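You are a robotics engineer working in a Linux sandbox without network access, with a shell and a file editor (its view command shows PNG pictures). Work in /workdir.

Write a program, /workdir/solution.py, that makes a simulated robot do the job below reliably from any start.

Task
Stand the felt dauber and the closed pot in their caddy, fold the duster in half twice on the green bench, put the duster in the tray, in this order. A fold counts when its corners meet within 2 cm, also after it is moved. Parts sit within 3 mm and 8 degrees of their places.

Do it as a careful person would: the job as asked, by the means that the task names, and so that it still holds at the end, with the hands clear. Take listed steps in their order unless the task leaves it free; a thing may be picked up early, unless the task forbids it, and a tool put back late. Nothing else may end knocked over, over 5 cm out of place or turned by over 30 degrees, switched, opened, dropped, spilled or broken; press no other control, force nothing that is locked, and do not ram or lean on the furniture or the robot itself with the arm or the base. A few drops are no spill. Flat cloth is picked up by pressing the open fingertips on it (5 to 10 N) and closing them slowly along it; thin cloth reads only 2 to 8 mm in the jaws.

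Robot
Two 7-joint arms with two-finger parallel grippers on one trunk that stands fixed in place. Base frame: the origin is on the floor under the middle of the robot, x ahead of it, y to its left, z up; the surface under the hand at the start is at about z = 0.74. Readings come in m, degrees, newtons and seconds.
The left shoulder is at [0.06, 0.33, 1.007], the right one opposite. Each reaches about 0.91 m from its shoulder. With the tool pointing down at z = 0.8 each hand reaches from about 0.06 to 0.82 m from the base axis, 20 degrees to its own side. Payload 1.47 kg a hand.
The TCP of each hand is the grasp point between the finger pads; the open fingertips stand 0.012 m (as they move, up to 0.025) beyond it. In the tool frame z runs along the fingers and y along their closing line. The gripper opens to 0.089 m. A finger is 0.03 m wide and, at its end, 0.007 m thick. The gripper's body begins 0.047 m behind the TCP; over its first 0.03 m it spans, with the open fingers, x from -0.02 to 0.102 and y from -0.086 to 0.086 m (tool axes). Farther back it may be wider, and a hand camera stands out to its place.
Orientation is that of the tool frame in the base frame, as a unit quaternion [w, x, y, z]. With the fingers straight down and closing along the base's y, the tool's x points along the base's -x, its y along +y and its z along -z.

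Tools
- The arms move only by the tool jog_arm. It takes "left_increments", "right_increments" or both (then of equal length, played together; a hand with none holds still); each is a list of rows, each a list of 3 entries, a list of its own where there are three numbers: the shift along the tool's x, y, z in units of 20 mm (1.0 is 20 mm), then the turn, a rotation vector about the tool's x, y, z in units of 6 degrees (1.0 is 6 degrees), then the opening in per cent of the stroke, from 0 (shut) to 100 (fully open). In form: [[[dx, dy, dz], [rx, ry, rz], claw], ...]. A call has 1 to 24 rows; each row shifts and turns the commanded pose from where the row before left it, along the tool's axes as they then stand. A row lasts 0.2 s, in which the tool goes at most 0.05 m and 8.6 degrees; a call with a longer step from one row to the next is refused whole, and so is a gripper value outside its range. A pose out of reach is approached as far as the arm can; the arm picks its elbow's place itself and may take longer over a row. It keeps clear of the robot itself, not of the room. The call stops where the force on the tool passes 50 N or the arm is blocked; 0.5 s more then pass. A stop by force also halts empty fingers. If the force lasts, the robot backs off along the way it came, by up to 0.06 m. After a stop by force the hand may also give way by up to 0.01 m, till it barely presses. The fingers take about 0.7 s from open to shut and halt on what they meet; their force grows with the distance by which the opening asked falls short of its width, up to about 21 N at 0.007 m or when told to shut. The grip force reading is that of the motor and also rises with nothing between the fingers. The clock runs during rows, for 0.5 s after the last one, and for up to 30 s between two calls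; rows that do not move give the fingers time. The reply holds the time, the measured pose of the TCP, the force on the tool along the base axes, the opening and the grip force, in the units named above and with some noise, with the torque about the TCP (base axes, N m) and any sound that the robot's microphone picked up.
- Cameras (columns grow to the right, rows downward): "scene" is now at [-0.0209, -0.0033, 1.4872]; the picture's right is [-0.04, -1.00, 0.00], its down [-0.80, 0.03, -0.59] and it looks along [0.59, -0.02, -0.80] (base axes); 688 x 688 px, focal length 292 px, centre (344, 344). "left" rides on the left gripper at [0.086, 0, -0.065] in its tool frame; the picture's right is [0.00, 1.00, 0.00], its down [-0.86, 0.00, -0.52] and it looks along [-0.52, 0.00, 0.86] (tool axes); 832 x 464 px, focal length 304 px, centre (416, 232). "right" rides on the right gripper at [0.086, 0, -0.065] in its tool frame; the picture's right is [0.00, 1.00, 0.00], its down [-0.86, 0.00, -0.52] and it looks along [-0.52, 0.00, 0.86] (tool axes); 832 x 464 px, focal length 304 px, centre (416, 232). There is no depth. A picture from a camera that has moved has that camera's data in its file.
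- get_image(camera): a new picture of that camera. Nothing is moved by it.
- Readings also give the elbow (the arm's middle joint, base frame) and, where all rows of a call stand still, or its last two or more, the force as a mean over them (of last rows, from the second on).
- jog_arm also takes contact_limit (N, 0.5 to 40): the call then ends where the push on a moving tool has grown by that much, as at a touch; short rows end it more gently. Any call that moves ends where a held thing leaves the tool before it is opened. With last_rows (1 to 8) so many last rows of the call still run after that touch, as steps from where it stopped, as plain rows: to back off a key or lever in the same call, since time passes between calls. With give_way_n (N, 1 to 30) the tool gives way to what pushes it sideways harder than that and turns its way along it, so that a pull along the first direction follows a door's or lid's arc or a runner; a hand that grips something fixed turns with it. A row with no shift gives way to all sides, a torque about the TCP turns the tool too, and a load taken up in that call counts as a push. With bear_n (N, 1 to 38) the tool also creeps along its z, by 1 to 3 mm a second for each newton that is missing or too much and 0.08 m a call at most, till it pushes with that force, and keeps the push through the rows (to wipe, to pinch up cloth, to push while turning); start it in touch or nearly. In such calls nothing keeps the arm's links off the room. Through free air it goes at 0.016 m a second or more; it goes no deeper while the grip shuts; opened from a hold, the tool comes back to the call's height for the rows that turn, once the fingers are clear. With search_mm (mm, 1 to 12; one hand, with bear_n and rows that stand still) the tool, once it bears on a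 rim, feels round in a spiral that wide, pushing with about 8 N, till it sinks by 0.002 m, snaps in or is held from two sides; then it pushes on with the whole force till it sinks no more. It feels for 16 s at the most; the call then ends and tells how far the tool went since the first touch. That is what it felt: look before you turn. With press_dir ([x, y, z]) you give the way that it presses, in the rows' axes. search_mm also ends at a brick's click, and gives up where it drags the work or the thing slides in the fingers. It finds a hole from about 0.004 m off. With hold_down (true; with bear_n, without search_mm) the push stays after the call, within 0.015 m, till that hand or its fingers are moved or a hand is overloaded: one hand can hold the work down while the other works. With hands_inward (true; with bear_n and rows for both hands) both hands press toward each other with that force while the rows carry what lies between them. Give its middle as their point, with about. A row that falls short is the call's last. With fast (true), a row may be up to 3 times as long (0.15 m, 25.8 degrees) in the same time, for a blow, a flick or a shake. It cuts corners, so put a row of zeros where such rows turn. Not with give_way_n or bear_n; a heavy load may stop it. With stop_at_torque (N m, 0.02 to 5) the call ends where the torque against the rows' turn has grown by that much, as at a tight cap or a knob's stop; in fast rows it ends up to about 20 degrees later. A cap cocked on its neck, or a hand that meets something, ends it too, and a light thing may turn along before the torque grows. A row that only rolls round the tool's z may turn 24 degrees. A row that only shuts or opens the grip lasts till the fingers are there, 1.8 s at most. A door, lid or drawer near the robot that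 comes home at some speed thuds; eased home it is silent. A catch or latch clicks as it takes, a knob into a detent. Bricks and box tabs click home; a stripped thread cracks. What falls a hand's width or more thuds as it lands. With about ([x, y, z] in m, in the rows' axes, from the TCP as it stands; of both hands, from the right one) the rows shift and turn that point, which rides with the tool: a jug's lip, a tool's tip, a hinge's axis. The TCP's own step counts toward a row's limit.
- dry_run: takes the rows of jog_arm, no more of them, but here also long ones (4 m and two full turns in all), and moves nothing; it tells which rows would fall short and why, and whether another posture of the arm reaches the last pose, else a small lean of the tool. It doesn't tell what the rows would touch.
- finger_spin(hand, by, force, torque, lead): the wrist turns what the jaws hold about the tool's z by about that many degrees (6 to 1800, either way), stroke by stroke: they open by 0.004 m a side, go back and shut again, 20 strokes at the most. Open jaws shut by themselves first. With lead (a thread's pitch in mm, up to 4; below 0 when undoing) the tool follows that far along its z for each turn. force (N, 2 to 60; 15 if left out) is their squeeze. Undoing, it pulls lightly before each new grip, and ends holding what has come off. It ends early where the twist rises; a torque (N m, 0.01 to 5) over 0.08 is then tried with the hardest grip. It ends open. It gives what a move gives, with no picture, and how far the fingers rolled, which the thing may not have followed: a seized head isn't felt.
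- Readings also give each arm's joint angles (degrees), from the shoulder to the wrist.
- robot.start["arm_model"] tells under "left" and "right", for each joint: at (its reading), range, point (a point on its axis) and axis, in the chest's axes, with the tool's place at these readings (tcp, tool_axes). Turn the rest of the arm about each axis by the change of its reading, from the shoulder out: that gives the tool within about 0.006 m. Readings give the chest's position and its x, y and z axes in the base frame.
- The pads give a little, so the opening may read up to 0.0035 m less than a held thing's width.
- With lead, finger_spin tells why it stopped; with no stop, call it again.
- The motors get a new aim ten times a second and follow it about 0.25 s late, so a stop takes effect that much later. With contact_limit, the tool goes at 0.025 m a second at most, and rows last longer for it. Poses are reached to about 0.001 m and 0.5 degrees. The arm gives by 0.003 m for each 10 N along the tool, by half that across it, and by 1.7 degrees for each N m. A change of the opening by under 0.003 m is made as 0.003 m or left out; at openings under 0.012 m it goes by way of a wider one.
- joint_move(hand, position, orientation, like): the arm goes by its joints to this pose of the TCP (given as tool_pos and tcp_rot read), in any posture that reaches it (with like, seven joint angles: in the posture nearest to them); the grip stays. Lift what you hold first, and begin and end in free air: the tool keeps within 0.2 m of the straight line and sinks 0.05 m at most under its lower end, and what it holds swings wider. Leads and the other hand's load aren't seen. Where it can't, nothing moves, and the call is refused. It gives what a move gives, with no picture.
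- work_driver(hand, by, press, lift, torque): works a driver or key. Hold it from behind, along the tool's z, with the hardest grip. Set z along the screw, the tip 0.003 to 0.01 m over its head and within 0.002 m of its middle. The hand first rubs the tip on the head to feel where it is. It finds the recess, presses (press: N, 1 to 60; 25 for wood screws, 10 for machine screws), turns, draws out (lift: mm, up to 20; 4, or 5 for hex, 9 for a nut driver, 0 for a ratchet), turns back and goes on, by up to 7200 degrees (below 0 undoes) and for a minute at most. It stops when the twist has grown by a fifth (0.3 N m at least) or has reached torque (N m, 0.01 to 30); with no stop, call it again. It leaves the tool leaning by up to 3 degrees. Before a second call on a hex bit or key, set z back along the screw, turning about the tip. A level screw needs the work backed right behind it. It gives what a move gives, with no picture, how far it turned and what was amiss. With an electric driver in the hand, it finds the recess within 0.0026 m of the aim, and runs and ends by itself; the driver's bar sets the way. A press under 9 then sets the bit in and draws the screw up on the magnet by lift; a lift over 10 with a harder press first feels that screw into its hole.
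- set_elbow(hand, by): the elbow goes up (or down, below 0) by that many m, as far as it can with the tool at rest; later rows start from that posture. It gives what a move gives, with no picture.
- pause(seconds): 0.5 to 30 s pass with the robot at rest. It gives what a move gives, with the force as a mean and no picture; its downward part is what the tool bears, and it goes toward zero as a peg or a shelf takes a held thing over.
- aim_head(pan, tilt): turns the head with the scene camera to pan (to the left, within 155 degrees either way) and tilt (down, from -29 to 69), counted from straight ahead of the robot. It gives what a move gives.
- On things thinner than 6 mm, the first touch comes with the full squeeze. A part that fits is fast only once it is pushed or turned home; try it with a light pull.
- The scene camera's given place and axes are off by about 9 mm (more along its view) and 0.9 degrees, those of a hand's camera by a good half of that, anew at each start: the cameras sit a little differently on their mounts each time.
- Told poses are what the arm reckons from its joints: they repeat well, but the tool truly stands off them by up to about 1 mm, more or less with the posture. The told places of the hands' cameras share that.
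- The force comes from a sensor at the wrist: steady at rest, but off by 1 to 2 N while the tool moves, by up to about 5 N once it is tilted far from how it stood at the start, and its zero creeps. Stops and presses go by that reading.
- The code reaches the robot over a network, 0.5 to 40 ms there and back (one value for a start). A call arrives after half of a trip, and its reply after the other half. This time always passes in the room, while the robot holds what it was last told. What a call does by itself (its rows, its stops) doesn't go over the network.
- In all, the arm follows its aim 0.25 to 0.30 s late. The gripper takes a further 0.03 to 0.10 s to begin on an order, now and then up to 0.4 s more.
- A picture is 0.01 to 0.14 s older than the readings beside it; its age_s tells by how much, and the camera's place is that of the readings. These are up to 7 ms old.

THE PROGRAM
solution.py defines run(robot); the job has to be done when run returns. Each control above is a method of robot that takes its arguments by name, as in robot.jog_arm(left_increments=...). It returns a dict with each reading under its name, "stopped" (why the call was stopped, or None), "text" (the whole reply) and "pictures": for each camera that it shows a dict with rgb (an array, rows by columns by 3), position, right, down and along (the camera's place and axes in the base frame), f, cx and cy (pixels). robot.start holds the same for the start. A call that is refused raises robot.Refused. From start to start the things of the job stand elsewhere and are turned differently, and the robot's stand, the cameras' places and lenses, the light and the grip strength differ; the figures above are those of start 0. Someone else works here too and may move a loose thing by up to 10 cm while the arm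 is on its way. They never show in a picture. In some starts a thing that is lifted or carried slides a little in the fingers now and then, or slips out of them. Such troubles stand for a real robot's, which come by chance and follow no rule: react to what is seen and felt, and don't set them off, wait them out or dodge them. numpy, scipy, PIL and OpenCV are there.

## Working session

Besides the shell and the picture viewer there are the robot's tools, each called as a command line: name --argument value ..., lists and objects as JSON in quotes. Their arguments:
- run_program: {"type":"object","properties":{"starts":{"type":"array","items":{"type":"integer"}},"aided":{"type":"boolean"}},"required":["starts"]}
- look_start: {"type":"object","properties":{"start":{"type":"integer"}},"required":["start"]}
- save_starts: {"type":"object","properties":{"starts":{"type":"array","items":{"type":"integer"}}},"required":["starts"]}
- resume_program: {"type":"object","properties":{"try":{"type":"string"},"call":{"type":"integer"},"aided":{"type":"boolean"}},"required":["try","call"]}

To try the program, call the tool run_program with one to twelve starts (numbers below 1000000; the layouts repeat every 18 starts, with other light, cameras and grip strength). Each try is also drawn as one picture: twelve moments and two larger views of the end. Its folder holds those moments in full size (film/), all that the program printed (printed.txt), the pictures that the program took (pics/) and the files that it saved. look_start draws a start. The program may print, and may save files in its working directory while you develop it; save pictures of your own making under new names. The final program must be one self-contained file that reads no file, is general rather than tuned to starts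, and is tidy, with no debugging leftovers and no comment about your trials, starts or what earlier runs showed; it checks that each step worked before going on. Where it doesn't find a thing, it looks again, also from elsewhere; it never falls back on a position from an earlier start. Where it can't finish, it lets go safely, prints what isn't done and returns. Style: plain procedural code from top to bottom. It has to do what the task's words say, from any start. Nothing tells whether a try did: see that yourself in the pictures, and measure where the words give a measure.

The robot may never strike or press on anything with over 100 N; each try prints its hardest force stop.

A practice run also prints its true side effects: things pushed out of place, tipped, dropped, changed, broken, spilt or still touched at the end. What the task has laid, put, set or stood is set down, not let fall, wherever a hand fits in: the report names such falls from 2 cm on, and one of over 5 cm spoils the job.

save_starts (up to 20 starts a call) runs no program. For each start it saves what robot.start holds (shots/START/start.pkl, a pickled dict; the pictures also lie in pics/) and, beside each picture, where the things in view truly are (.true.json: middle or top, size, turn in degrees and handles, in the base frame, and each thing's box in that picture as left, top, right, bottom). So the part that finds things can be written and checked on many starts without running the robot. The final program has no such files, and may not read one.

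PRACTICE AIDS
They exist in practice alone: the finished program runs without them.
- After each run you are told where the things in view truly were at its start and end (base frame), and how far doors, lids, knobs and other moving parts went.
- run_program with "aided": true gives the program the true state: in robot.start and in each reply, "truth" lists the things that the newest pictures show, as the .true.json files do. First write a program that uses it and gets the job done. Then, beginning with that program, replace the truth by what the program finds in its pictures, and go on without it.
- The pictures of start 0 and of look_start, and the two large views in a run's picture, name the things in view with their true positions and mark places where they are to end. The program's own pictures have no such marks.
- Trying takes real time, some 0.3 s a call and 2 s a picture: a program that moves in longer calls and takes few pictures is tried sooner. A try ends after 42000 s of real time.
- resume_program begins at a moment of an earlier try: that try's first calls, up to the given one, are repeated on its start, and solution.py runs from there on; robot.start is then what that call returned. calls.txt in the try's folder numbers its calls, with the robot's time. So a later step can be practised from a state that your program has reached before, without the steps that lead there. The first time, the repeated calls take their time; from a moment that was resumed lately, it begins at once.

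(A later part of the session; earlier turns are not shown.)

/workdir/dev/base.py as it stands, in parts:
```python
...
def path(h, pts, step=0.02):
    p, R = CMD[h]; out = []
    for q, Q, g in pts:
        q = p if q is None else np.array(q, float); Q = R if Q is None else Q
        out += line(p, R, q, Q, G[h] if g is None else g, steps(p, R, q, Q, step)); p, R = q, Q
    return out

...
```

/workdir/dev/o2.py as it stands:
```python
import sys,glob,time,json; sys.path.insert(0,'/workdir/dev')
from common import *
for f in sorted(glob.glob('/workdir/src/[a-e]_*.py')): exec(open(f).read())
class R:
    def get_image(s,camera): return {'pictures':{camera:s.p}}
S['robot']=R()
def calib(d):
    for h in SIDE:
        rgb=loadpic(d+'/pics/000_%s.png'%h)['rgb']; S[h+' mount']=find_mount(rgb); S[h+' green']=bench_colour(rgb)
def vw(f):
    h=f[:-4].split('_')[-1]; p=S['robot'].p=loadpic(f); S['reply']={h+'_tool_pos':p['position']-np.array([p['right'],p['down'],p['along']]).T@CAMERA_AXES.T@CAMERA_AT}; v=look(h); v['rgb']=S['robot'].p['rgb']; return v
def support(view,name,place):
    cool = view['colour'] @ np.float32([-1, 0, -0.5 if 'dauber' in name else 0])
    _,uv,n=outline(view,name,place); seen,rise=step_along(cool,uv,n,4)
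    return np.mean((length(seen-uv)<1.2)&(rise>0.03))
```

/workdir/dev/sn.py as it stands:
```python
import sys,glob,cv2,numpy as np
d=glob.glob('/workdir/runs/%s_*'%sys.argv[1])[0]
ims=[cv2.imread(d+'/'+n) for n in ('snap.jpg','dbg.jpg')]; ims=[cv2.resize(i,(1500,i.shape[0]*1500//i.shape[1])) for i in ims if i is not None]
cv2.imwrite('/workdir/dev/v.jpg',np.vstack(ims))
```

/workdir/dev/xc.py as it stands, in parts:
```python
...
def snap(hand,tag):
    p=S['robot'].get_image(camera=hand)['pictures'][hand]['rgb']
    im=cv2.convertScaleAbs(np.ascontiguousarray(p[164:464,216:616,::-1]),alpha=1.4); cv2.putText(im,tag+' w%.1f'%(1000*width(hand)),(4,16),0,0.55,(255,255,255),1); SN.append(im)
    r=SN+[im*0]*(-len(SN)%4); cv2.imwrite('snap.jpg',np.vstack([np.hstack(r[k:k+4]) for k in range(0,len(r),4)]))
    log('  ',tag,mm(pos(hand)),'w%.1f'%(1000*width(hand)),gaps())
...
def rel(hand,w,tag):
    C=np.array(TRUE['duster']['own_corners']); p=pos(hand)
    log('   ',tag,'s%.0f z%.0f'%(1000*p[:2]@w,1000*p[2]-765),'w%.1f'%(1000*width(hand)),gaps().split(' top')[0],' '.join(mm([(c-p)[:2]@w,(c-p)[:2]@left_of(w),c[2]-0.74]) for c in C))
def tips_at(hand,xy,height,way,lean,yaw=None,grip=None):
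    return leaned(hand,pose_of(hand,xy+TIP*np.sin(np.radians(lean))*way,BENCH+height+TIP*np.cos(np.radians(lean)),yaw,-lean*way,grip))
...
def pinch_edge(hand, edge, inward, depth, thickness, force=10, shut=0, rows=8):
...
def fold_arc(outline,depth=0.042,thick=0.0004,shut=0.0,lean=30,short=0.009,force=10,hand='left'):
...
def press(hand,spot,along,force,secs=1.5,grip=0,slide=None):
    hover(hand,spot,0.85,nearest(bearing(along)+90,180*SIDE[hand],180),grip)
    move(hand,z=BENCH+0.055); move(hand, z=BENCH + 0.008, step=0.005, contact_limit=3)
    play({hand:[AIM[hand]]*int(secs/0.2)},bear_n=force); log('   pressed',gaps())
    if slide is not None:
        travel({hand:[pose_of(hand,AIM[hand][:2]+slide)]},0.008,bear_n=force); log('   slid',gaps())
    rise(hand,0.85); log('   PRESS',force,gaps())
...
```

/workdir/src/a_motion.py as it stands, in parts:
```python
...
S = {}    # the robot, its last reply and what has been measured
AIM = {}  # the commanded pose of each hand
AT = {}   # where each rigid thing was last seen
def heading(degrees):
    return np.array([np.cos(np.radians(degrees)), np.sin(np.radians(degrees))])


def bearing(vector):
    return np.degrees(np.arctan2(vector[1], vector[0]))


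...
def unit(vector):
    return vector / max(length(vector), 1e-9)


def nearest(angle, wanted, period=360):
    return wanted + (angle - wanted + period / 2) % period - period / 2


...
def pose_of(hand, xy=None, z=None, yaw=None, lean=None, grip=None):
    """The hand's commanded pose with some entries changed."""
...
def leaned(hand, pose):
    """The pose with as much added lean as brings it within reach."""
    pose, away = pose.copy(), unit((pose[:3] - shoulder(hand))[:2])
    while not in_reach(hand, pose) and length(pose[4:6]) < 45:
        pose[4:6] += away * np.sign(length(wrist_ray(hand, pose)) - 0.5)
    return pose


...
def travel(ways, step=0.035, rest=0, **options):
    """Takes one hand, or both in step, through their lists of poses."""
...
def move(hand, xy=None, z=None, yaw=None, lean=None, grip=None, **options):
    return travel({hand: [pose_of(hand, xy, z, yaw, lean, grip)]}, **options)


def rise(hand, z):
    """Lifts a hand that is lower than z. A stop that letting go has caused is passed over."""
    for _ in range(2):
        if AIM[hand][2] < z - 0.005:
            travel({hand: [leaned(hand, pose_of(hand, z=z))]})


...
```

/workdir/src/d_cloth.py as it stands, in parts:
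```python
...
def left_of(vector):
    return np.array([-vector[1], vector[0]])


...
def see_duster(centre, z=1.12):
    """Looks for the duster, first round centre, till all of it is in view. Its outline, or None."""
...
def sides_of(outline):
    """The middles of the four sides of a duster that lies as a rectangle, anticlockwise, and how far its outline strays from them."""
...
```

```bash
cd /workdir; cat runs/053*/log.txt | cut -c1-200; cd dev; python3 sn.py 053
```

```text
t415 T A0.52 158x318 s4 gap 8,14 top 13 (523 -75 1)(528 -66 11)(527 241 9)(526 240 1)
t426 PINCH d42 t0.4 F10 shut8: F9.2 pin share 1.01 z763.7 w8.5 gf5 corners moved 4 9 -4 -4
t426    pinched (454 -38 766) w8.5 gap 8,27 top 30 (514 -71 8)(519 -57 30)(526 237 9)(525 236 1)
t430     top s91 z109 w6.5 gap 9,27 (-44 -35 100) (-42 -54 119) (148 -73 10) (148 -72 1)
t432     landed s211 z10 w6.5 gap 64 (-34 -63 6) (-26 -70 28) (29 -73 9) (28 -71 1)
t432    landed (453 210 775) w6.5 gap 64 top 37 (516 175 6)(523 183 28)(526 238 9)(524 237 1)
t434     opened s212 z10 w22.3 gap 56 (-21 -65 29) (1 -73 34) (28 -73 4) (27 -72 1)
t435     off s225 z78 w22.3 gap 21 (11 -67 21) (18 -73 7) (15 -72 3) (14 -71 1)
t435    off (454 224 843) w22.3 gap 21 top 21 (521 234 21)(527 241 7)(526 238 3)(525 237 1)
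t441 T A0.26 157x159 s3 gap 21 top 21 (521 234 21)(527 241 7)(526 238 3)(525 237 1)
t453    pressed gap 18 top 19 (522 236 19)(528 240 6)(527 238 2)(525 237 1)
t455    PRESS 15 gap 14 top 17 (516 240 10)(528 240 2)(526 239 1)(525 237 1)
t455    p1 (452 220 844) w0.0 gap 14 top 17 (516 240 10)(528 240 2)(526 239 1)(525 237 1)
t460    pressed gap 14 top 16 (518 240 11)(529 240 2)(527 239 1)(526 237 1)
t462    slid gap 14 top 16 (518 288 11)(529 288 2)(527 287 1)(526 285 0)
t463    PRESS 3 gap 14 top 16 (518 288 11)(529 288 2)(527 287 1)(526 285 0)
t463    p2 (451 251 849) w0.0 gap 14 top 16 (518 288 11)(529 288 2)(527 287 1)(526 285 0)
t470 T A0.26 158x159 s4 gap 14 top 16 (518 288 11)(529 288 2)(527 287 1)(526 285 0)
```

View /workdir/dev/v.jpg

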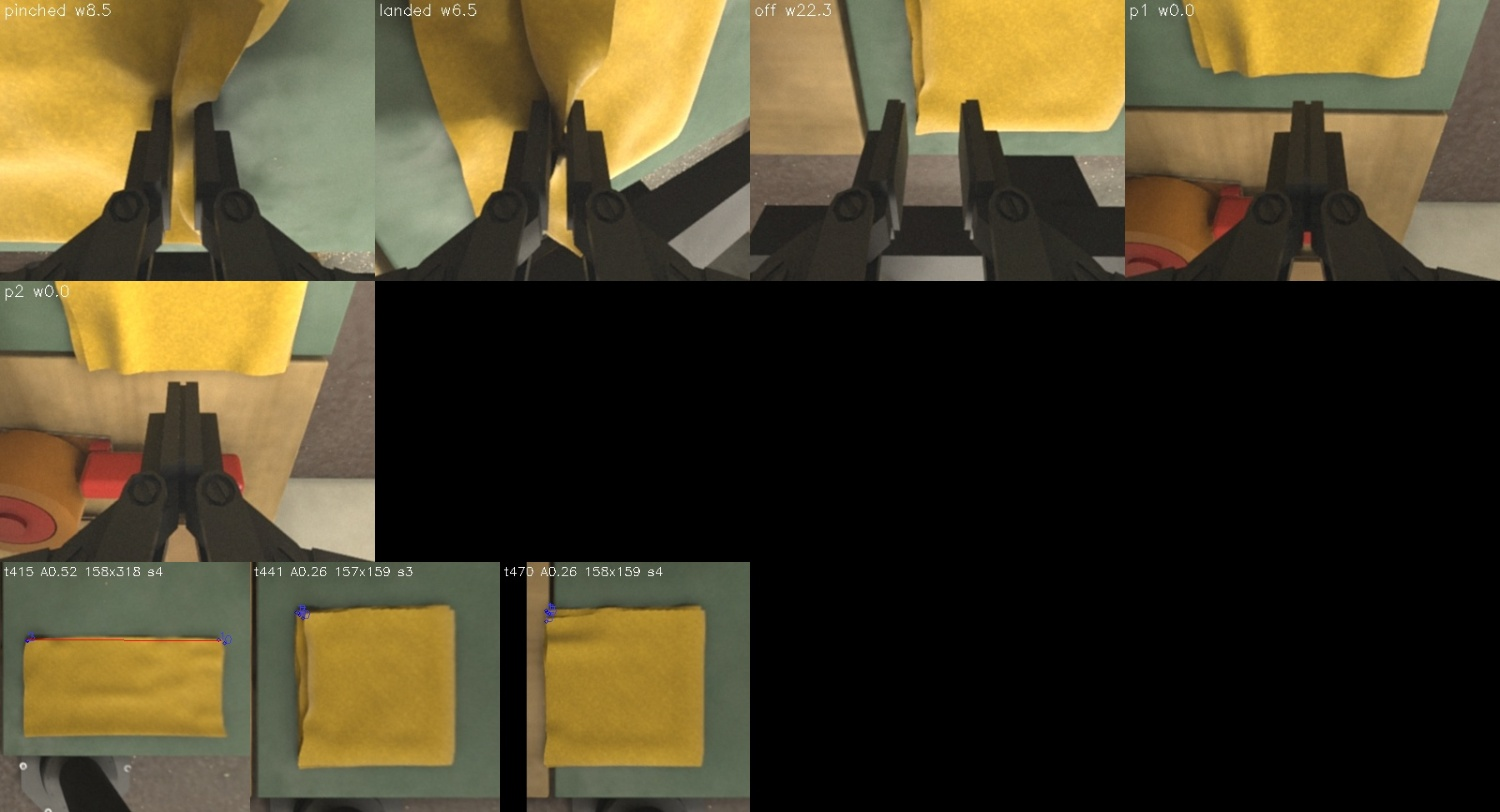

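```bash
cd /workdir/dev; cat >> xc.py <<'EOF'
def to_tray(outline,side,depth=0.05,thick=0.0005):
    middles = sides_of(outline)[0]
    crease = np.argmin(middles @ side)
    inward = unit(middles[crease - 2] - middles[crease])
    pinch_edge('right', middles[crease], inward, depth, thick); snap('right','pinched')
    way = heading(nearest(AT['tray'][3], -90, 90))
    yaw = AIM['right'][3] + nearest(bearing(way) - bearing(-inward), 0)
    p0=AIM['right'][:2].copy()
    for _ in range(2):
        if travel({'right':[pose_of('right', p0+0.01*inward, 0.8, lean=(0, 0)),pose_of('right', p0+0.04*inward, 0.95, lean=(0, 0))]},0.018): break
    snap('right','hung')
    slope = ((-0.13, 0.95), (-0.13, 0.95), (-0.1, 0.92), (-0.04, 0.86), (0.02, 0.81), (0.05, 0.79), (0.06, 0.778))
    travel({'right': [leaned('right', pose_of('right', AT['tray'][:2] + s * way, z, yaw, (0, 0))) for s, z in slope]}, 0.018); snap('right','laid')
    move('right',grip=25,rest=1); snap('right','open')
    rise('right',0.82); snap('right','off')
    return way
EOF
cat xc.py > x9.py; cat >> x9.py <<'EOF'
def experiment():
    o=see_duster(S['patch'])
    o,w=fold_arc(o,shut=0)
    m=sides_of(o)[0]; k=np.argmax(m@w); w=unit(m[k]-m[k-2])
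    press('left',m[k]-0.02*w,left_of(w),15,1); snap('left','p1')
    press('left',m[k]-0.02*w-0.055*left_of(w),left_of(w),15,1); snap('left','p2')
    o=see_duster(m[k]-0.08*w,0.97)
    to_tray(o,w)
    see_duster(AT['tray'][:2],0.97)
EOF
python3 resume.py 037_start22 6 x9.py
```

```text
['210 413.1 s get_image\n']
```

resume_program --try "037_start22" --call 210 --aided true

```text
start 22: the program ran to its end; ended at 507 s after 61 calls; force stops 0; side effects: none; picture: runs/054_start22/film.png
truly, at the start (base frame, m): caddy middle [0.517, -0.281, 0.748], turned -90.0 degrees; turned pot middle [0.507, -0.072, 0.759], turned 168.0 degrees; turned lid middle [0.422, -0.22, 0.756], turned -19.0 degrees; felt dauber middle [0.38, -0.343, 0.767], turned 67.0 degrees; duster middle [0.518, 0.072, 0.76], its own corners [[0.546, 0.123, 0.741], [0.608, 0.043, 0.754], [0.413, 0.011, 0.741], [0.496, 0.153, 0.742]], 26% lying open; green bench top [0.69, -0.37, 0.74], turned 180.0 degrees; tray top [0.699, -0.223, 0.745], turned -75.0 degrees; maple pillar middle [0.462, -0.423, 0.822], turned -90.0 degrees; maple pillar middle [0.462, -0.471, 0.822], turned -90.0 degrees; maple pillar middle [0.462, -0.519, 0.822], turned -90.0 degrees; red candle middle [0.408, -0.423, 0.78], turned -90.0 degrees; red candle middle [0.408, -0.471, 0.78], turned -90.0 degrees; maple pillar middle [0.462, -0.567, 0.822], turned -90.0 degrees; red candle middle [0.408, -0.519, 0.78], turned -90.0 degrees; pillar rack middle [0.435, -0.495, 0.752], turned -90.0 degrees; vane wheel middle [0.628, -0.48, 0.763], turned -90.0 degrees
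truly, at the end (base frame, m): caddy middle [0.519, -0.281, 0.748], turned -90.0 degrees; turned pot middle [0.519, -0.253, 0.763], turned 168.0 degrees; turned lid middle [0.519, -0.253, 0.79], turned -19.0 degrees; felt dauber middle [0.519, -0.324, 0.771], turned 67.0 degrees; duster middle [0.698, -0.23, 0.749], its own corners [[0.755, -0.153, 0.757], [0.744, -0.136, 0.749], [0.751, -0.139, 0.748], [0.745, -0.135, 0.746]], 26% lying open; green bench top [0.69, -0.37, 0.74], turned 180.0 degrees; tray top [0.699, -0.223, 0.745], turned -75.0 degrees; tray middle [0.699, -0.223, 0.755], turned -75.0 degrees; postal carton back bottom flap middle [0.441, 0.6, 0.751], turned to 0.0 degrees (shut 90.0, open 0.0); postal carton back wall middle [0.53, 0.6, 0.751], turned to 178.0 degrees (shut 90.0, open 0.0); maple pillar middle [0.462, -0.423, 0.822], turned -90.0 degrees; vane wheel middle [0.628, -0.48, 0.763], turned -90.0 degrees; red tape gun middle [0.554, 0.4, 0.769], turned 0.0 degrees; postal carton back top flap middle [0.619, 0.6, 0.751], turned to 0.0 degrees (shut 90.0, open 0.0); postal carton front bottom flap middle [0.441, 0.75, 0.742], turned to 0.0 degrees (shut 90.0, open 0.0); postal carton left bottom flap middle [0.445, 0.78, 0.748], turned to 0.0 degrees (shut 90.0, open 0.0)
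truly, parts that move: postal carton back bottom flap turns from 90 (shut) to 0 (open) degrees: 0 at the start, 0 to 0 on the way, 0 at the end; postal carton right bottom flap turns from 90 (shut) to 0 (open) degrees: -0 at the start, -0 to -0 on the way, -0 at the end; postal carton back wall turns from 90 (shut) to 0 (open) degrees: 178 at the start, 178 to 178 on the way, 178 at the end; postal carton back top flap turns from 90 (shut) to 0 (open) degrees: 0 at the start, 0 to 0 on the way, 0 at the end; postal carton front bottom flap turns from 90 (shut) to 0 (open) degrees: 0 at the start, 0 to 0 on the way, 0 at the end; postal carton left bottom flap turns from 90 (shut) to 0 (open) degrees: 0 at the start, 0 to 0 on the way, 0 at the end; postal carton left wall turns from 90 (shut) to 0 (open) degrees: 2 at the start, 2 to 2 on the way, 2 at the end; postal carton left top flap turns from 90 (shut) to 0 (open) degrees: 0 at the start, 0 to 0 on the way, 0 at the end
```

```bash
cd /workdir; cat runs/054*/log.txt | cut -c1-200; cd dev; python3 sn.py 054
```

```text
t415 T A0.52 158x318 s4 gap 8,14 top 13 (523 -75 1)(528 -66 11)(527 241 9)(526 240 1)
t427 PINCH d42 t0.4 F10 shut0: F9.5 pin share 1.00 z763.8 w6.8 gf8 corners moved 9 12 -4 -4
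t427    pinched (454 -33 766) w6.8 gap 9,30 top 30 (514 -66 3)(516 -54 30)(526 237 10)(525 236 1)
t430     top s91 z109 w5.6 gap 8,25 (-44 -38 110) (-38 -55 128) (150 -75 9) (149 -73 1)
t432     landed s211 z10 w5.2 gap 63 (-33 -63 11) (-24 -69 33) (29 -73 9) (28 -72 1)
t432    landed (453 210 775) w5.2 gap 63 top 52 (516 177 11)(522 186 33)(526 239 9)(525 238 1)
t434     opened s213 z10 w22.3 gap 55 (-16 -66 33) (6 -74 36) (29 -74 7) (28 -73 1)
t436     off s226 z78 w22.3 gap 19 (15 -66 19) (20 -73 4) (16 -73 1) (14 -72 1)
t436    off (453 224 843) w22.3 gap 19 top 19 (519 239 19)(526 244 4)(526 240 1)(525 238 1)
t441 T A0.26 157x160 s3 gap 19 top 19 (519 239 19)(526 244 4)(526 240 1)(525 238 1)
t453    pressed gap 13 top 14 (521 240 13)(527 244 4)(527 239 1)(526 238 1)
t454    PRESS 15 gap 15 top 14 (520 241 14)(528 243 3)(527 240 1)(526 238 1)
t454    p1 (453 222 844) w0.0 gap 15 top 14 (520 241 14)(528 243 3)(527 240 1)(526 238 1)
t460    pressed gap 7 top 13 (523 241 2)(529 243 2)(528 239 1)(527 237 0)
t461    PRESS 15 gap 13 top 13 (522 241 12)(529 243 2)(528 239 1)(527 238 1)
t461    p2 (507 224 844) w0.0 gap 13 top 13 (522 241 12)(529 243 2)(528 239 1)(527 238 1)
t468 T A0.26 158x160 s4 gap 13 top 13 (522 241 12)(529 243 2)(528 239 1)(527 238 1)
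t487 PINCH d50 t0.5 F10 shut0: F8.5 pin share 0.78 z762.5 w12.4 gf25 corners moved 2 5 6 5
t487    pinched (457 135 767) w12.4 gap 14 top 26 (528 243 15)(532 248 3)(531 245 1)(530 243 1)
t490    hung (456 175 944) w11.2 gap 42 top 197 (522 200 71)(520 187 49)(523 185 52)(524 165 48)
t499    laid (713 -283 773) w11.2 gap 23 top 36 (756 -157 17)(745 -140 9)(752 -142 8)(746 -139 6)
t500    open (712 -283 773) w22.0 gap 23 top 34 (755 -153 17)(744 -136 9)(751 -139 7)(745 -135 6)
t502    off (712 -283 814) w22.0 gap 23 top 34 (755 -153 17)(744 -136 9)(751 -139 8)(745 -135 6)
t507 T A0.28 164x167 s11 gap 23 top 34 (755 -153 17)(744 -136 9)(751 -139 8)(745 -135 6)
```

View /workdir/dev/v.jpg

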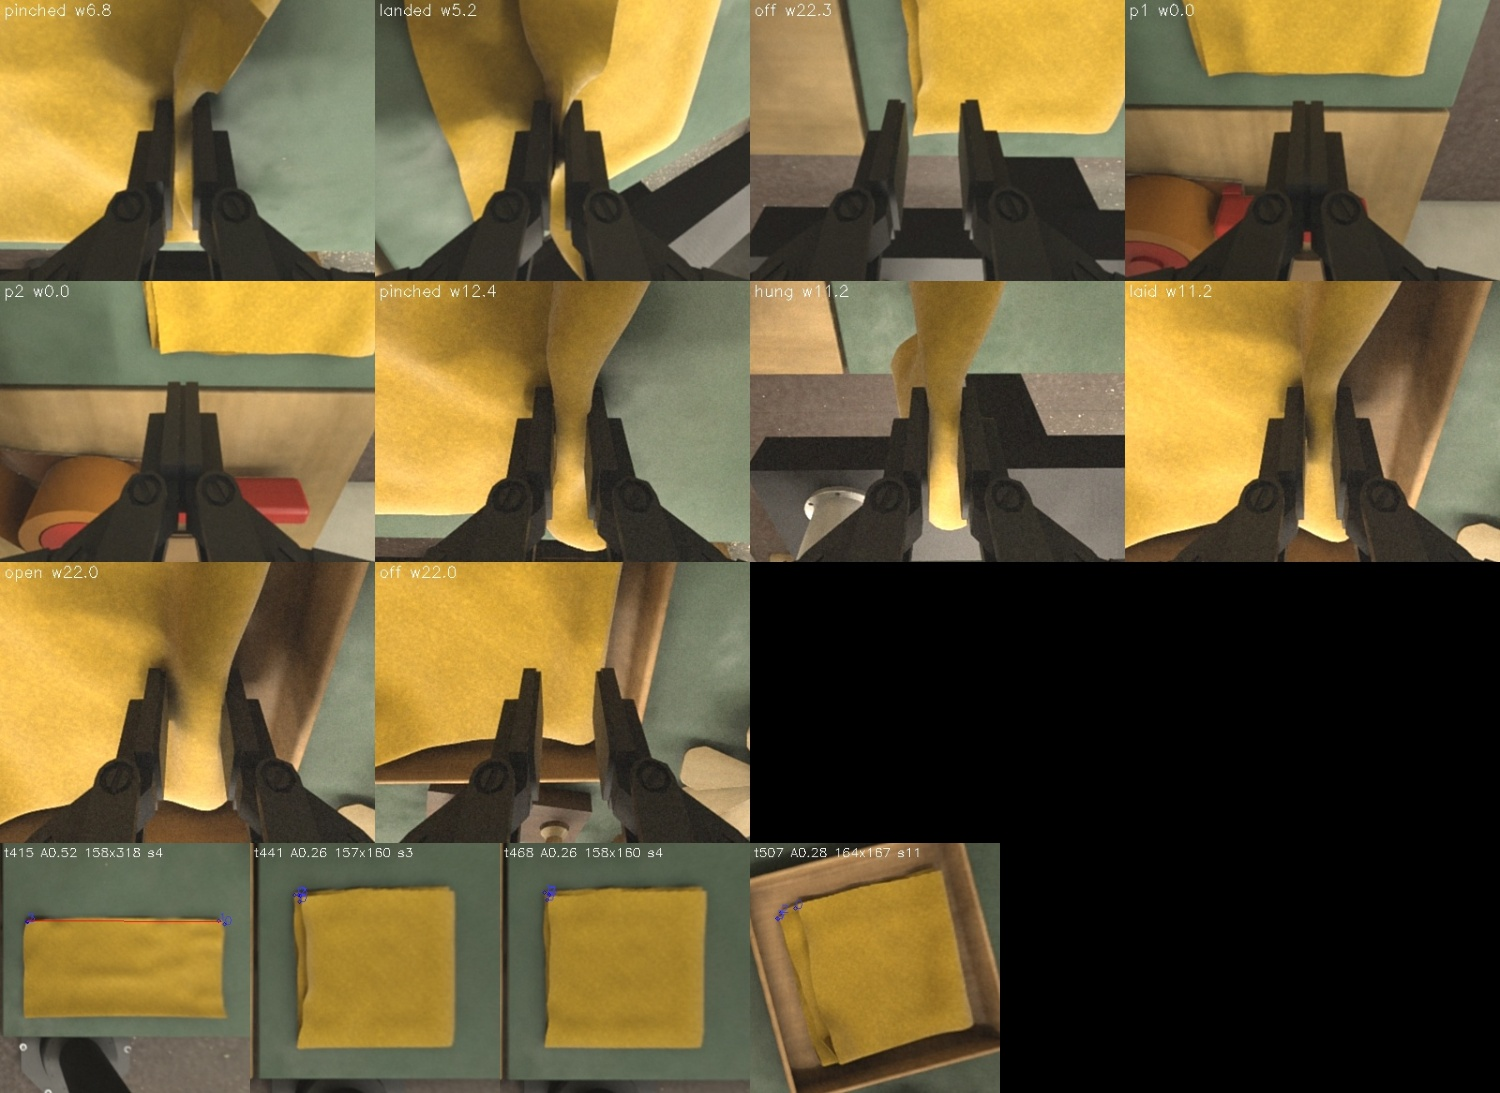

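```bash
cd /workdir/dev; cat >> xc.py <<'EOF'
def open_carry(outline,side,centre,floor,way,depth=0.05,thick=0.0005,lean=15,off=0,hand='right'):
    middles = sides_of(outline)[0]
    k = np.argmax(middles @ side)
    inward = unit(middles[k - 2] - middles[k])
    pinch_edge(hand, middles[k]+off*left_of(inward), inward, depth, thick); snap(hand,'pinched'); rel(hand,-inward,'pinched')
    yaw = AIM[hand][3] + nearest(bearing(way) - bearing(-inward), 0)
    p0=AIM[hand][:2].copy(); L=0.158-depth
    for _ in range(2):
        if travel({hand:[tips_at(hand,p0+s*inward,h,inward,0) for s,h in ((0.005,0.02),(0.03,0.07),(0.07,0.11),(0.09,0.19))]},0.018,rest=1): break
    snap(hand,'hung'); rel(hand,-inward,'hung')
    c=centre-off*left_of(way); e=L-0.079
    go=lambda pts,g=None:travel({hand:[tips_at(hand,c+(e+s)*way,floor+h,way,l*lean,yaw,g) for s,h,l in pts]},0.018)
    go(((-0.12,0.19,0),(-0.12,0.19,0),(-0.12,0.135,0))); rel(hand,way,'over')
    go(((-0.105,0.113,0),(-0.07,0.086,0.3),(-0.035,0.05,0.7),(-0.01,0.018,1),(0.003,0.012,1))); snap(hand,'laid'); rel(hand,way,'laid')
    for _ in range(2):
        if go([(0.003,0.014,1)]*3,25): break
    rel(hand,way,'opened')
    go(((0.028,0.055,1),(0.028,0.09,0)),25); rel(hand,way,'off'); snap(hand,'off')
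    return see_duster(centre,0.97)
def iron(o,w,hand,corner=True):
    m=sides_of(o)[0]; k=np.argmax(m@w); w=unit(m[k]-m[k-2])
    press(hand,m[k]-0.02*w,left_of(w),15,1)
    if corner: press(hand,m[k]-0.02*w-0.055*left_of(w),left_of(w),15,1)
    return m[k]-0.08*w
EOF
cat xc.py > x9.py; cat >> x9.py <<'EOF'
def experiment():
    w=heading(90)
    o=see_duster(S['patch'] + [-0.06, 0.08], 0.97)
    iron(o,w,'left')
    way=heading(nearest(AT['tray'][3], 90, 90))
    o=open_carry(o,w,AT['tray'][:2],0.005,way)
    see_duster(iron(o,way,'right'),0.97)
EOF
python3 resume.py 037_start22 7 x9.py
```

```text
['225 439.6 s get_image\n']
```

resume_program --try "037_start22" --call 225 --aided true

```text
start 22: the program ran to its end; ended at 532 s after 54 calls; force stops 0; side effects: none; picture: runs/055_start22/film.png
truly, at the start (base frame, m): caddy middle [0.517, -0.281, 0.748], turned -90.0 degrees; turned pot middle [0.507, -0.072, 0.759], turned 168.0 degrees; turned lid middle [0.422, -0.22, 0.756], turned -19.0 degrees; felt dauber middle [0.38, -0.343, 0.767], turned 67.0 degrees; duster middle [0.518, 0.072, 0.76], its own corners [[0.546, 0.123, 0.741], [0.608, 0.043, 0.754], [0.413, 0.011, 0.741], [0.496, 0.153, 0.742]], 26% lying open; green bench top [0.69, -0.37, 0.74], turned 180.0 degrees; tray top [0.699, -0.223, 0.745], turned -75.0 degrees; maple pillar middle [0.462, -0.423, 0.822], turned -90.0 degrees; maple pillar middle [0.462, -0.471, 0.822], turned -90.0 degrees; maple pillar middle [0.462, -0.519, 0.822], turned -90.0 degrees; red candle middle [0.408, -0.423, 0.78], turned -90.0 degrees; red candle middle [0.408, -0.471, 0.78], turned -90.0 degrees; maple pillar middle [0.462, -0.567, 0.822], turned -90.0 degrees;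 red candle middle [0.408, -0.519, 0.78], turned -90.0 degrees; pillar rack middle [0.435, -0.495, 0.752], turned -90.0 degrees; vane wheel middle [0.628, -0.48, 0.763], turned -90.0 degrees
truly, at the end (base frame, m): caddy middle [0.519, -0.281, 0.748], turned -90.0 degrees; turned pot middle [0.519, -0.253, 0.763], turned 168.0 degrees; turned lid middle [0.519, -0.253, 0.79], turned -19.0 degrees; felt dauber middle [0.519, -0.324, 0.771], turned 67.0 degrees; duster middle [0.707, -0.241, 0.753], its own corners [[0.755, -0.135, 0.747], [0.755, -0.134, 0.746], [0.736, -0.167, 0.746], [0.778, -0.254, 0.746]], 25% lying open; green bench top [0.69, -0.37, 0.74], turned 180.0 degrees; tray top [0.699, -0.223, 0.745], turned -75.0 degrees; tray middle [0.699, -0.223, 0.755], turned -75.0 degrees; postal carton back bottom flap middle [0.441, 0.6, 0.751], turned to 0.0 degrees (shut 90.0, open 0.0); postal carton back wall middle [0.53, 0.6, 0.751], turned to 178.0 degrees (shut 90.0, open 0.0); vane wheel middle [0.628, -0.48, 0.763], turned -90.0 degrees; maple pillar middle [0.462, -0.423, 0.822], turned -90.0 degrees; red tape gun middle [0.554, 0.4, 0.769], turned 0.0 degrees; postal carton back top flap middle [0.619, 0.6, 0.751], turned to 0.0 degrees (shut 90.0, open 0.0); postal carton front bottom flap middle [0.441, 0.75, 0.742], turned to 0.0 degrees (shut 90.0, open 0.0); maple pillar middle [0.462, -0.471, 0.822], turned -90.0 degrees
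truly, parts that move: postal carton back bottom flap turns from 90 (shut) to 0 (open) degrees: 0 at the start, 0 to 0 on the way, 0 at the end; postal carton back wall turns from 90 (shut) to 0 (open) degrees: 178 at the start, 178 to 178 on the way, 178 at the end; postal carton back top flap turns from 90 (shut) to 0 (open) degrees: 0 at the start, 0 to 0 on the way, 0 at the end; postal carton front bottom flap turns from 90 (shut) to 0 (open) degrees: 0 at the start, 0 to 0 on the way, 0 at the end; postal carton left bottom flap turns from 90 (shut) to 0 (open) degrees: 0 at the start, 0 to 0 on the way, 0 at the end; postal carton left wall turns from 90 (shut) to 0 (open) degrees: 2 at the start, 2 to 2 on the way, 2 at the end; postal carton left top flap turns from 90 (shut) to 0 (open) degrees: 0 at the start, 0 to 0 on the way, 0 at the end
```

```bash
cd /workdir; cat runs/055*/log.txt | cut -c1-200; cd dev; python3 sn.py 055
```

```text
t442 T A0.26 157x160 s4 gap 20 top 21 (519 235 21)(526 242 5)(524 238 2)(523 237 1)
t454    pressed gap 18 top 18 (520 236 18)(528 241 4)(526 237 1)(524 236 1)
t455    PRESS 15 gap 18 top 18 (521 236 18)(527 241 4)(526 237 1)(524 236 1)
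t460    pressed gap 7 top 14 (524 236 3)(529 239 2)(527 236 1)(525 234 0)
t462    PRESS 15 gap 12 top 15 (523 236 13)(528 240 3)(526 237 1)(525 235 1)
t482 PINCH d50 t0.5 F10 shut0: F9.5 pin share 1.01 z763.3 w6.5 gf3 corners moved 47 14 13 -1
t482    pinched (453 192 767) w6.5 gap 66 top 47 (523 189 47)(506 225 34)(510 224 29)(524 236 1)
t482     pinched s181 z2 w6.5 gap 66 (-5 -70 47) (32 -54 34) (31 -58 29) (42 -72 1)
t486    hung (456 100 948) w3.2 gap 24,39 top 223 (519 68 212)(518 122 211)(520 104 196)(511 113 6)
t486     hung s89 z183 w3.2 gap 24,39 (-34 -62 212) (20 -63 211) (2 -64 196) (12 -55 6)
t494     over s-487 z135 w2.9 gap 28,37 (-36 -58 159) (19 -63 162) (-3 -66 145) (28 -65 8)
t497    laid (690 -189 776) w3.2 gap 30,54 top 53 (761 -182 51)(732 -144 25)(734 -167 6)(777 -256 6)
t497     laid s-358 z11 w3.2 gap 30,54 (-11 -71 51) (33 -53 25) (10 -49 6) (-87 -68 6)
t498     opened s-358 z13 w22.0 gap 27,28 (31 -71 31) (35 -58 6) (9 -47 6) (-87 -68 6)
t500     off s-339 z89 w22.0 gap 19,36 (13 -74 23) (20 -68 6) (-10 -48 6) (-106 -67 6)
t500    off (685 -170 854) w22.0 gap 19,36 top 30 (753 -139 23)(746 -134 6)(734 -168 6)(777 -256 6)
t506 T A0.27 161x162 s50 
t517    pressed gap 17,36 top 30 (752 -138 22)(748 -135 6)(734 -168 6)(777 -256 6)
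t519    PRESS 15 gap 16,37 top 30 (754 -139 21)(750 -135 6)(734 -168 6)(777 -256 6)
t524    pressed gap 5,36 top 30 (755 -136 11)(755 -134 6)(737 -167 5)(778 -254 6)
t525    PRESS 15 gap 1,37 top 29 (755 -135 7)(755 -134 6)(736 -167 6)(778 -254 6)
t532 T A0.28 165x166 s19 gap 1,37 top 29 (755 -135 7)(755 -134 6)(736 -167 6)(778 -254 6)
```

View /workdir/dev/v.jpg

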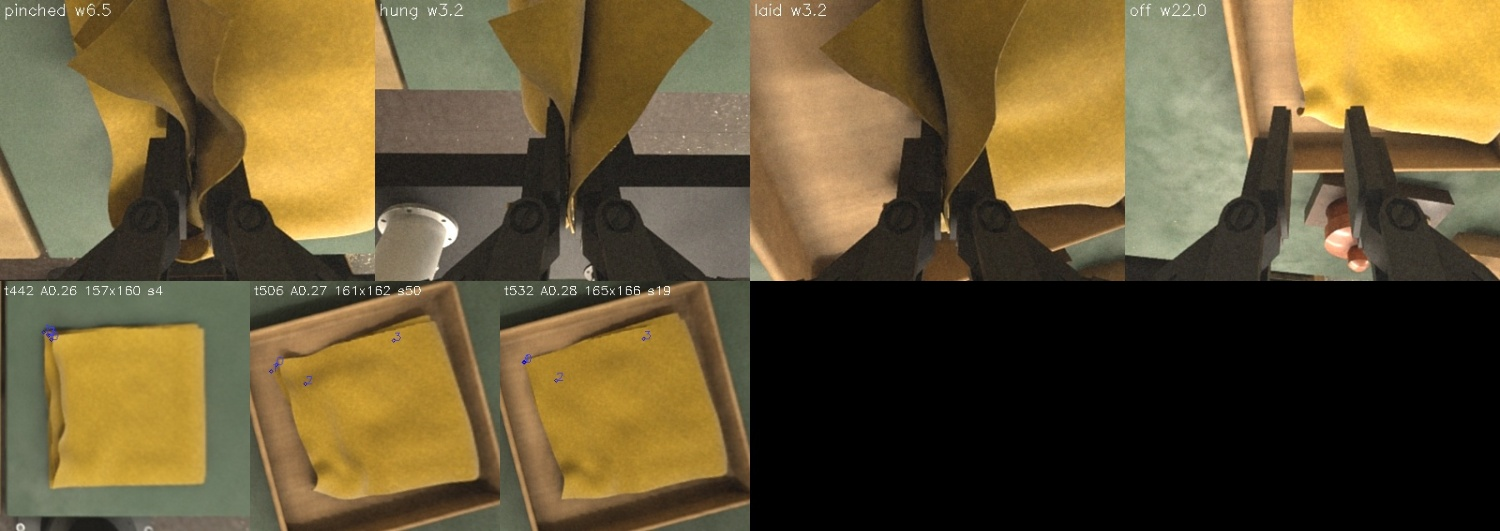

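```bash
cd /workdir/dev; cat >> xc.py <<'EOF'
STEEP=((-0.125,0.15),(-0.12,0.13),(-0.115,0.115),(-0.11,0.10),(-0.085,0.07),(-0.04,0.035),(-0.01,0.016),(0,0.012))
def crease_carry(outline,side,centre,floor,way,depth=0.05,thick=0.0005,lean=0,off=0,hand='right',path=STEEP,fine=True):
    middles = sides_of(outline)[0]
    k = np.argmax(middles @ side)
    inward = unit(middles[k - 2] - middles[k])
    pinch_edge(hand, middles[k]+off*left_of(inward), inward, depth, thick); snap(hand,'pinched'); rel(hand,-inward,'pinched')
    if way is None: way=-inward
    yaw = AIM[hand][3] + nearest(bearing(way) - bearing(-inward), 0)
    p0=AIM[hand][:2].copy(); L=0.158-depth
    for _ in range(2):
        if travel({hand:[tips_at(hand,p0+s*inward,h,inward,0) for s,h in ((0.005,0.02),(0.03,0.07),(0.07,0.11),(0.09,0.19))]},0.018,rest=1): break
    rel(hand,-inward,'hung')
    c=centre-off*left_of(way); e=L-0.075
    go=lambda pts,g=None:travel({hand:[tips_at(hand,c+(e+s)*way,floor+h,way,lean*np.clip(1+s/0.1,0,1),yaw,g) for s,h in pts]},0.018)
    go(((path[0][0],0.19),)*3)
    for p in (path if fine else [None]):
        go([p] if fine else path); rel(hand,way,'down')
    snap(hand,'laid')
    for _ in range(2):
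        if go([(0,0.014)]*3,25): break
    go(((0.02,0.055),(0.02,0.09)),25); rel(hand,way,'off'); snap(hand,'off')
    return see_duster(centre,0.97)
EOF
cat xc.py > x9.py; cat >> x9.py <<'EOF'
def experiment():
    w=heading(90)
    o=see_duster(S['patch'] + [-0.06, 0.08], 0.97)
    iron(o,w,'left')
    o=crease_carry(o,-w,S['patch']+[-0.03,0.03],0,None)
    o=crease_carry(o,heading(180),S['patch']+[-0.03,0.03],0,None,thick=0.0015,fine=False)
EOF
python3 resume.py 037_start22 7 x9.py
```

```text
['225 439.6 s get_image\n']
```

resume_program --try "037_start22" --call 225 --aided true

```text
start 22: the program ran to its end; ended at 551 s after 68 calls; force stops 0; side effects: none; picture: runs/056_start22/film.png
truly, at the start (base frame, m): caddy middle [0.517, -0.281, 0.748], turned -90.0 degrees; turned pot middle [0.507, -0.072, 0.759], turned 168.0 degrees; turned lid middle [0.422, -0.22, 0.756], turned -19.0 degrees; felt dauber middle [0.38, -0.343, 0.767], turned 67.0 degrees; duster middle [0.518, 0.072, 0.76], its own corners [[0.546, 0.123, 0.741], [0.608, 0.043, 0.754], [0.413, 0.011, 0.741], [0.496, 0.153, 0.742]], 26% lying open; green bench top [0.69, -0.37, 0.74], turned 180.0 degrees; tray top [0.699, -0.223, 0.745], turned -75.0 degrees; maple pillar middle [0.462, -0.423, 0.822], turned -90.0 degrees; maple pillar middle [0.462, -0.471, 0.822], turned -90.0 degrees; maple pillar middle [0.462, -0.519, 0.822], turned -90.0 degrees; red candle middle [0.408, -0.423, 0.78], turned -90.0 degrees; red candle middle [0.408, -0.471, 0.78], turned -90.0 degrees; maple pillar middle [0.462, -0.567, 0.822], turned -90.0 degrees; red candle middle [0.408, -0.519, 0.78], turned -90.0 degrees; pillar rack middle [0.435, -0.495, 0.752],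 turned -90.0 degrees; vane wheel middle [0.628, -0.48, 0.763], turned -90.0 degrees
truly, at the end (base frame, m): caddy middle [0.519, -0.281, 0.748], turned -90.0 degrees; turned pot middle [0.519, -0.253, 0.763], turned 168.0 degrees; turned lid middle [0.519, -0.253, 0.79], turned -19.0 degrees; felt dauber middle [0.519, -0.324, 0.771], turned 67.0 degrees; duster middle [0.504, 0.111, 0.745], its own corners [[0.582, 0.165, 0.761], [0.58, 0.184, 0.744], [0.578, 0.185, 0.743], [0.575, 0.175, 0.741]], 25% lying open; green bench top [0.69, -0.37, 0.74], turned 180.0 degrees; tray top [0.699, -0.223, 0.745], turned -75.0 degrees; maple pillar middle [0.462, -0.567, 0.822], turned -90.0 degrees; maple pillar middle [0.462, -0.519, 0.822], turned -90.0 degrees; maple pillar middle [0.462, -0.471, 0.822], turned -90.0 degrees; maple pillar middle [0.462, -0.423, 0.822], turned -90.0 degrees; red candle middle [0.408, -0.567, 0.78], turned -90.0 degrees; red candle middle [0.408, -0.519, 0.78], turned -90.0 degrees; turned tree middle [0.408, -0.646, 0.783], turned -90.0 degrees; red candle middle [0.408, -0.471, 0.78], turned -90.0 degrees; turned tree middle [0.408, -0.693, 0.783], turned -90.0 degrees
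truly, parts that move: postal carton back bottom flap turns from 90 (shut) to 0 (open) degrees: 0 at the start, 0 to 0 on the way, 0 at the end; postal carton back wall turns from 90 (shut) to 0 (open) degrees: 178 at the start, 178 to 178 on the way, 178 at the end; postal carton back top flap turns from 90 (shut) to 0 (open) degrees: 0 at the start, 0 to 0 on the way, 0 at the end; postal carton front bottom flap turns from 90 (shut) to 0 (open) degrees: 0 at the start, 0 to 0 on the way, 0 at the end; postal carton left bottom flap turns from 90 (shut) to 0 (open) degrees: 0 at the start, 0 to 0 on the way, 0 at the end; postal carton left wall turns from 90 (shut) to 0 (open) degrees: 2 at the start, 2 to 2 on the way, 2 at the end; postal carton left top flap turns from 90 (shut) to 0 (open) degrees: 0 at the start, 0 to 0 on the way, 0 at the end
```

```bash
cd /workdir; cat runs/056*/log.txt | cut -c1-200; cd dev; python3 sn.py 056
```

```text
t442 T A0.26 157x160 s4 gap 20 top 21 (519 235 21)(526 242 5)(524 238 2)(523 237 1)
t454    pressed gap 19 top 19 (519 236 19)(527 241 5)(525 238 1)(523 236 1)
t455    PRESS 15 gap 18 top 19 (520 236 19)(526 241 4)(525 238 2)(523 236 1)
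t460    pressed gap 6 top 14 (523 237 2)(527 241 2)(525 238 1)(524 236 0)
t461    PRESS 15 gap 15 top 16 (527 236 16)(527 241 4)(526 238 1)(524 236 1)
t481 PINCH d50 t0.5 F10 shut0: F9.9 pin share 0.57 z762.3 w12.1 gf26 corners moved 5 8 8 8
t481    pinched (456 133 767) w12.1 gap 16 top 33 (530 241 16)(530 249 4)(528 246 1)(527 244 1)
t481     pinched s-122 z2 w12.1 gap 16 (-106 77 16) (-114 77 4) (-111 75 1) (-109 74 1)
t485     hung s-211 z185 w10.8 gap 55 (-34 75 85) (-22 68 58) (-14 66 59) (9 66 52)
t489     down s-198 z144 w10.8 gap 54 (-34 76 44) (-22 68 18) (-15 66 19) (8 66 11)
t490     down s-192 z123 w10.8 gap 59 (-32 76 25) (-23 67 1) (3 72 2) (21 67 1)
t490     down s-187 z109 w10.8 gap 38 (-19 82 11) (-18 71 1) (-1 65 1) (16 69 1)
t491     down s-183 z94 w10.8 gap 35 (-19 83 8) (-23 71 1) (-3 69 1) (12 69 1)
t493     down s-158 z64 w10.8 gap 35 (-45 80 2) (-46 72 1) (-23 71 1) (-11 69 1)
t494     down s-113 z29 w10.8 gap 33 (-86 83 7) (-85 76 5) (-69 69 1) (-57 69 0)
t495     down s-82 z10 w10.8 gap 30 (-101 83 13) (-116 76 4) (-101 68 2) (-87 70 1)
t496     down s-73 z6 w10.8 gap 28 (-107 82 17) (-124 75 8) (-112 70 5) (-97 70 1)
t496    laid (496 85 771) w10.8 gap 28 top 33 (576 194 17)(568 211 8)(563 199 5)(564 184 1)
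t499     off s-53 z83 w22.0 gap 29 (-128 82 16) (-146 74 8) (-133 69 4) (-118 69 1)
t499    off (498 65 848) w22.0 gap 29 top 33 (576 195 16)(568 212 8)(563 199 4)(564 184 1)
t511 T A0.26 156x165 s11 gap 29 top 33 (576 195 16)(568 212 8)(563 199 4)(564 184 1)
t528 PINCH d50 t1.5 F10 shut0: F9.9 pin share 0.48 z762.7 w5.9 gf22 corners moved 7 8 10 7
t528    pinched (465 138 767) w5.9 gap 29 top 35 (583 190 18)(576 208 11)(573 195 6)(571 181 1)
t528     pinched s-458 z2 w5.9 gap 29 (-115 -58 18) (-107 -75 11) (-105 -62 6) (-104 -48 1)
t532     hung s-550 z183 w5.9 gap 29 (-23 -57 75) (-16 -73 79) (-8 -72 76) (5 -60 68)
t538     down s-460 z6 w5.9 gap 27 (-113 -54 21) (-110 -72 4) (-108 -73 3) (-106 -63 1)
t538    laid (466 117 771) w5.9 gap 27 top 38 (581 165 21)(579 184 4)(577 185 3)(575 175 1)
t540     off s-440 z84 w22.0 gap 27 (-134 -53 21) (-131 -72 4) (-129 -73 3) (-126 -63 1)
t540    off (446 118 849) w22.0 gap 27 top 23 (582 165 21)(580 184 4)(578 185 3)(575 175 1)
t551 T A0.25 152x161 s8 gap 27 top 23 (582 165 21)(580 184 4)(578 185 3)(575 175 1)
```

View /workdir/dev/v.jpg

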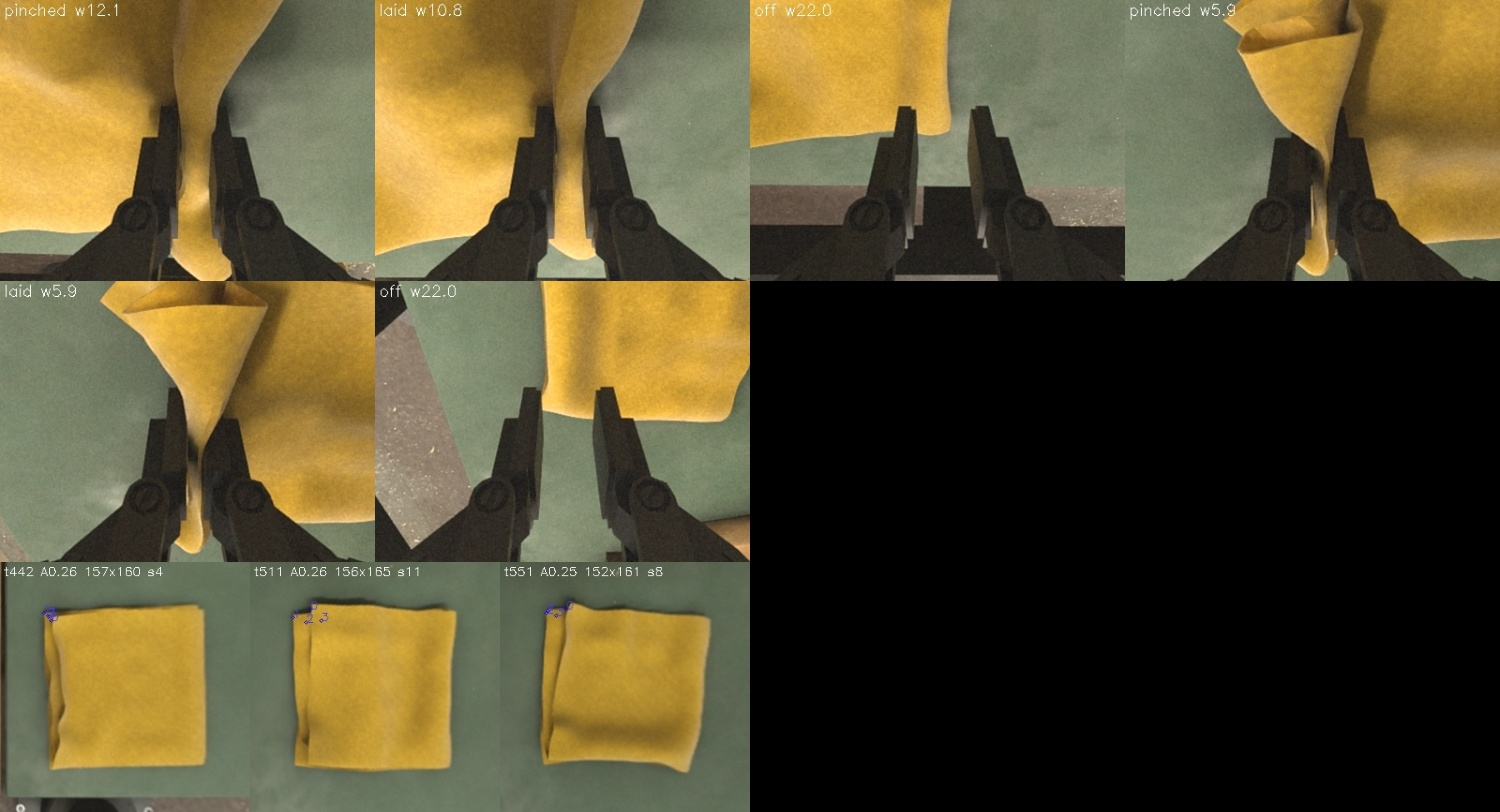

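```bash
cd /workdir/dev; cat >> xc.py <<'EOF'
MED=((-0.125,0.15),(-0.115,0.125),(-0.095,0.1),(-0.07,0.07),(-0.035,0.035),(-0.01,0.016),(0,0.012))
EOF
cat xc.py > x9.py; cat >> x9.py <<'EOF'
def experiment():
    w=heading(90)
    o=see_duster(S['patch'] + [-0.06, 0.08], 0.97)
    iron(o,w,'left')
    o=crease_carry(o,heading(180),S['patch']+[-0.05,0.03],0,None,thick=0.0015,fine=False,path=MED)
    o=crease_carry(o,heading(180),AT['tray'][:2],0.005,heading(nearest(AT['tray'][3], -90, 90)),thick=0.0015,fine=False,path=MED)
EOF
python3 resume.py 037_start22 7 x9.py
```

```text
['225 439.6 s get_image\n']
```

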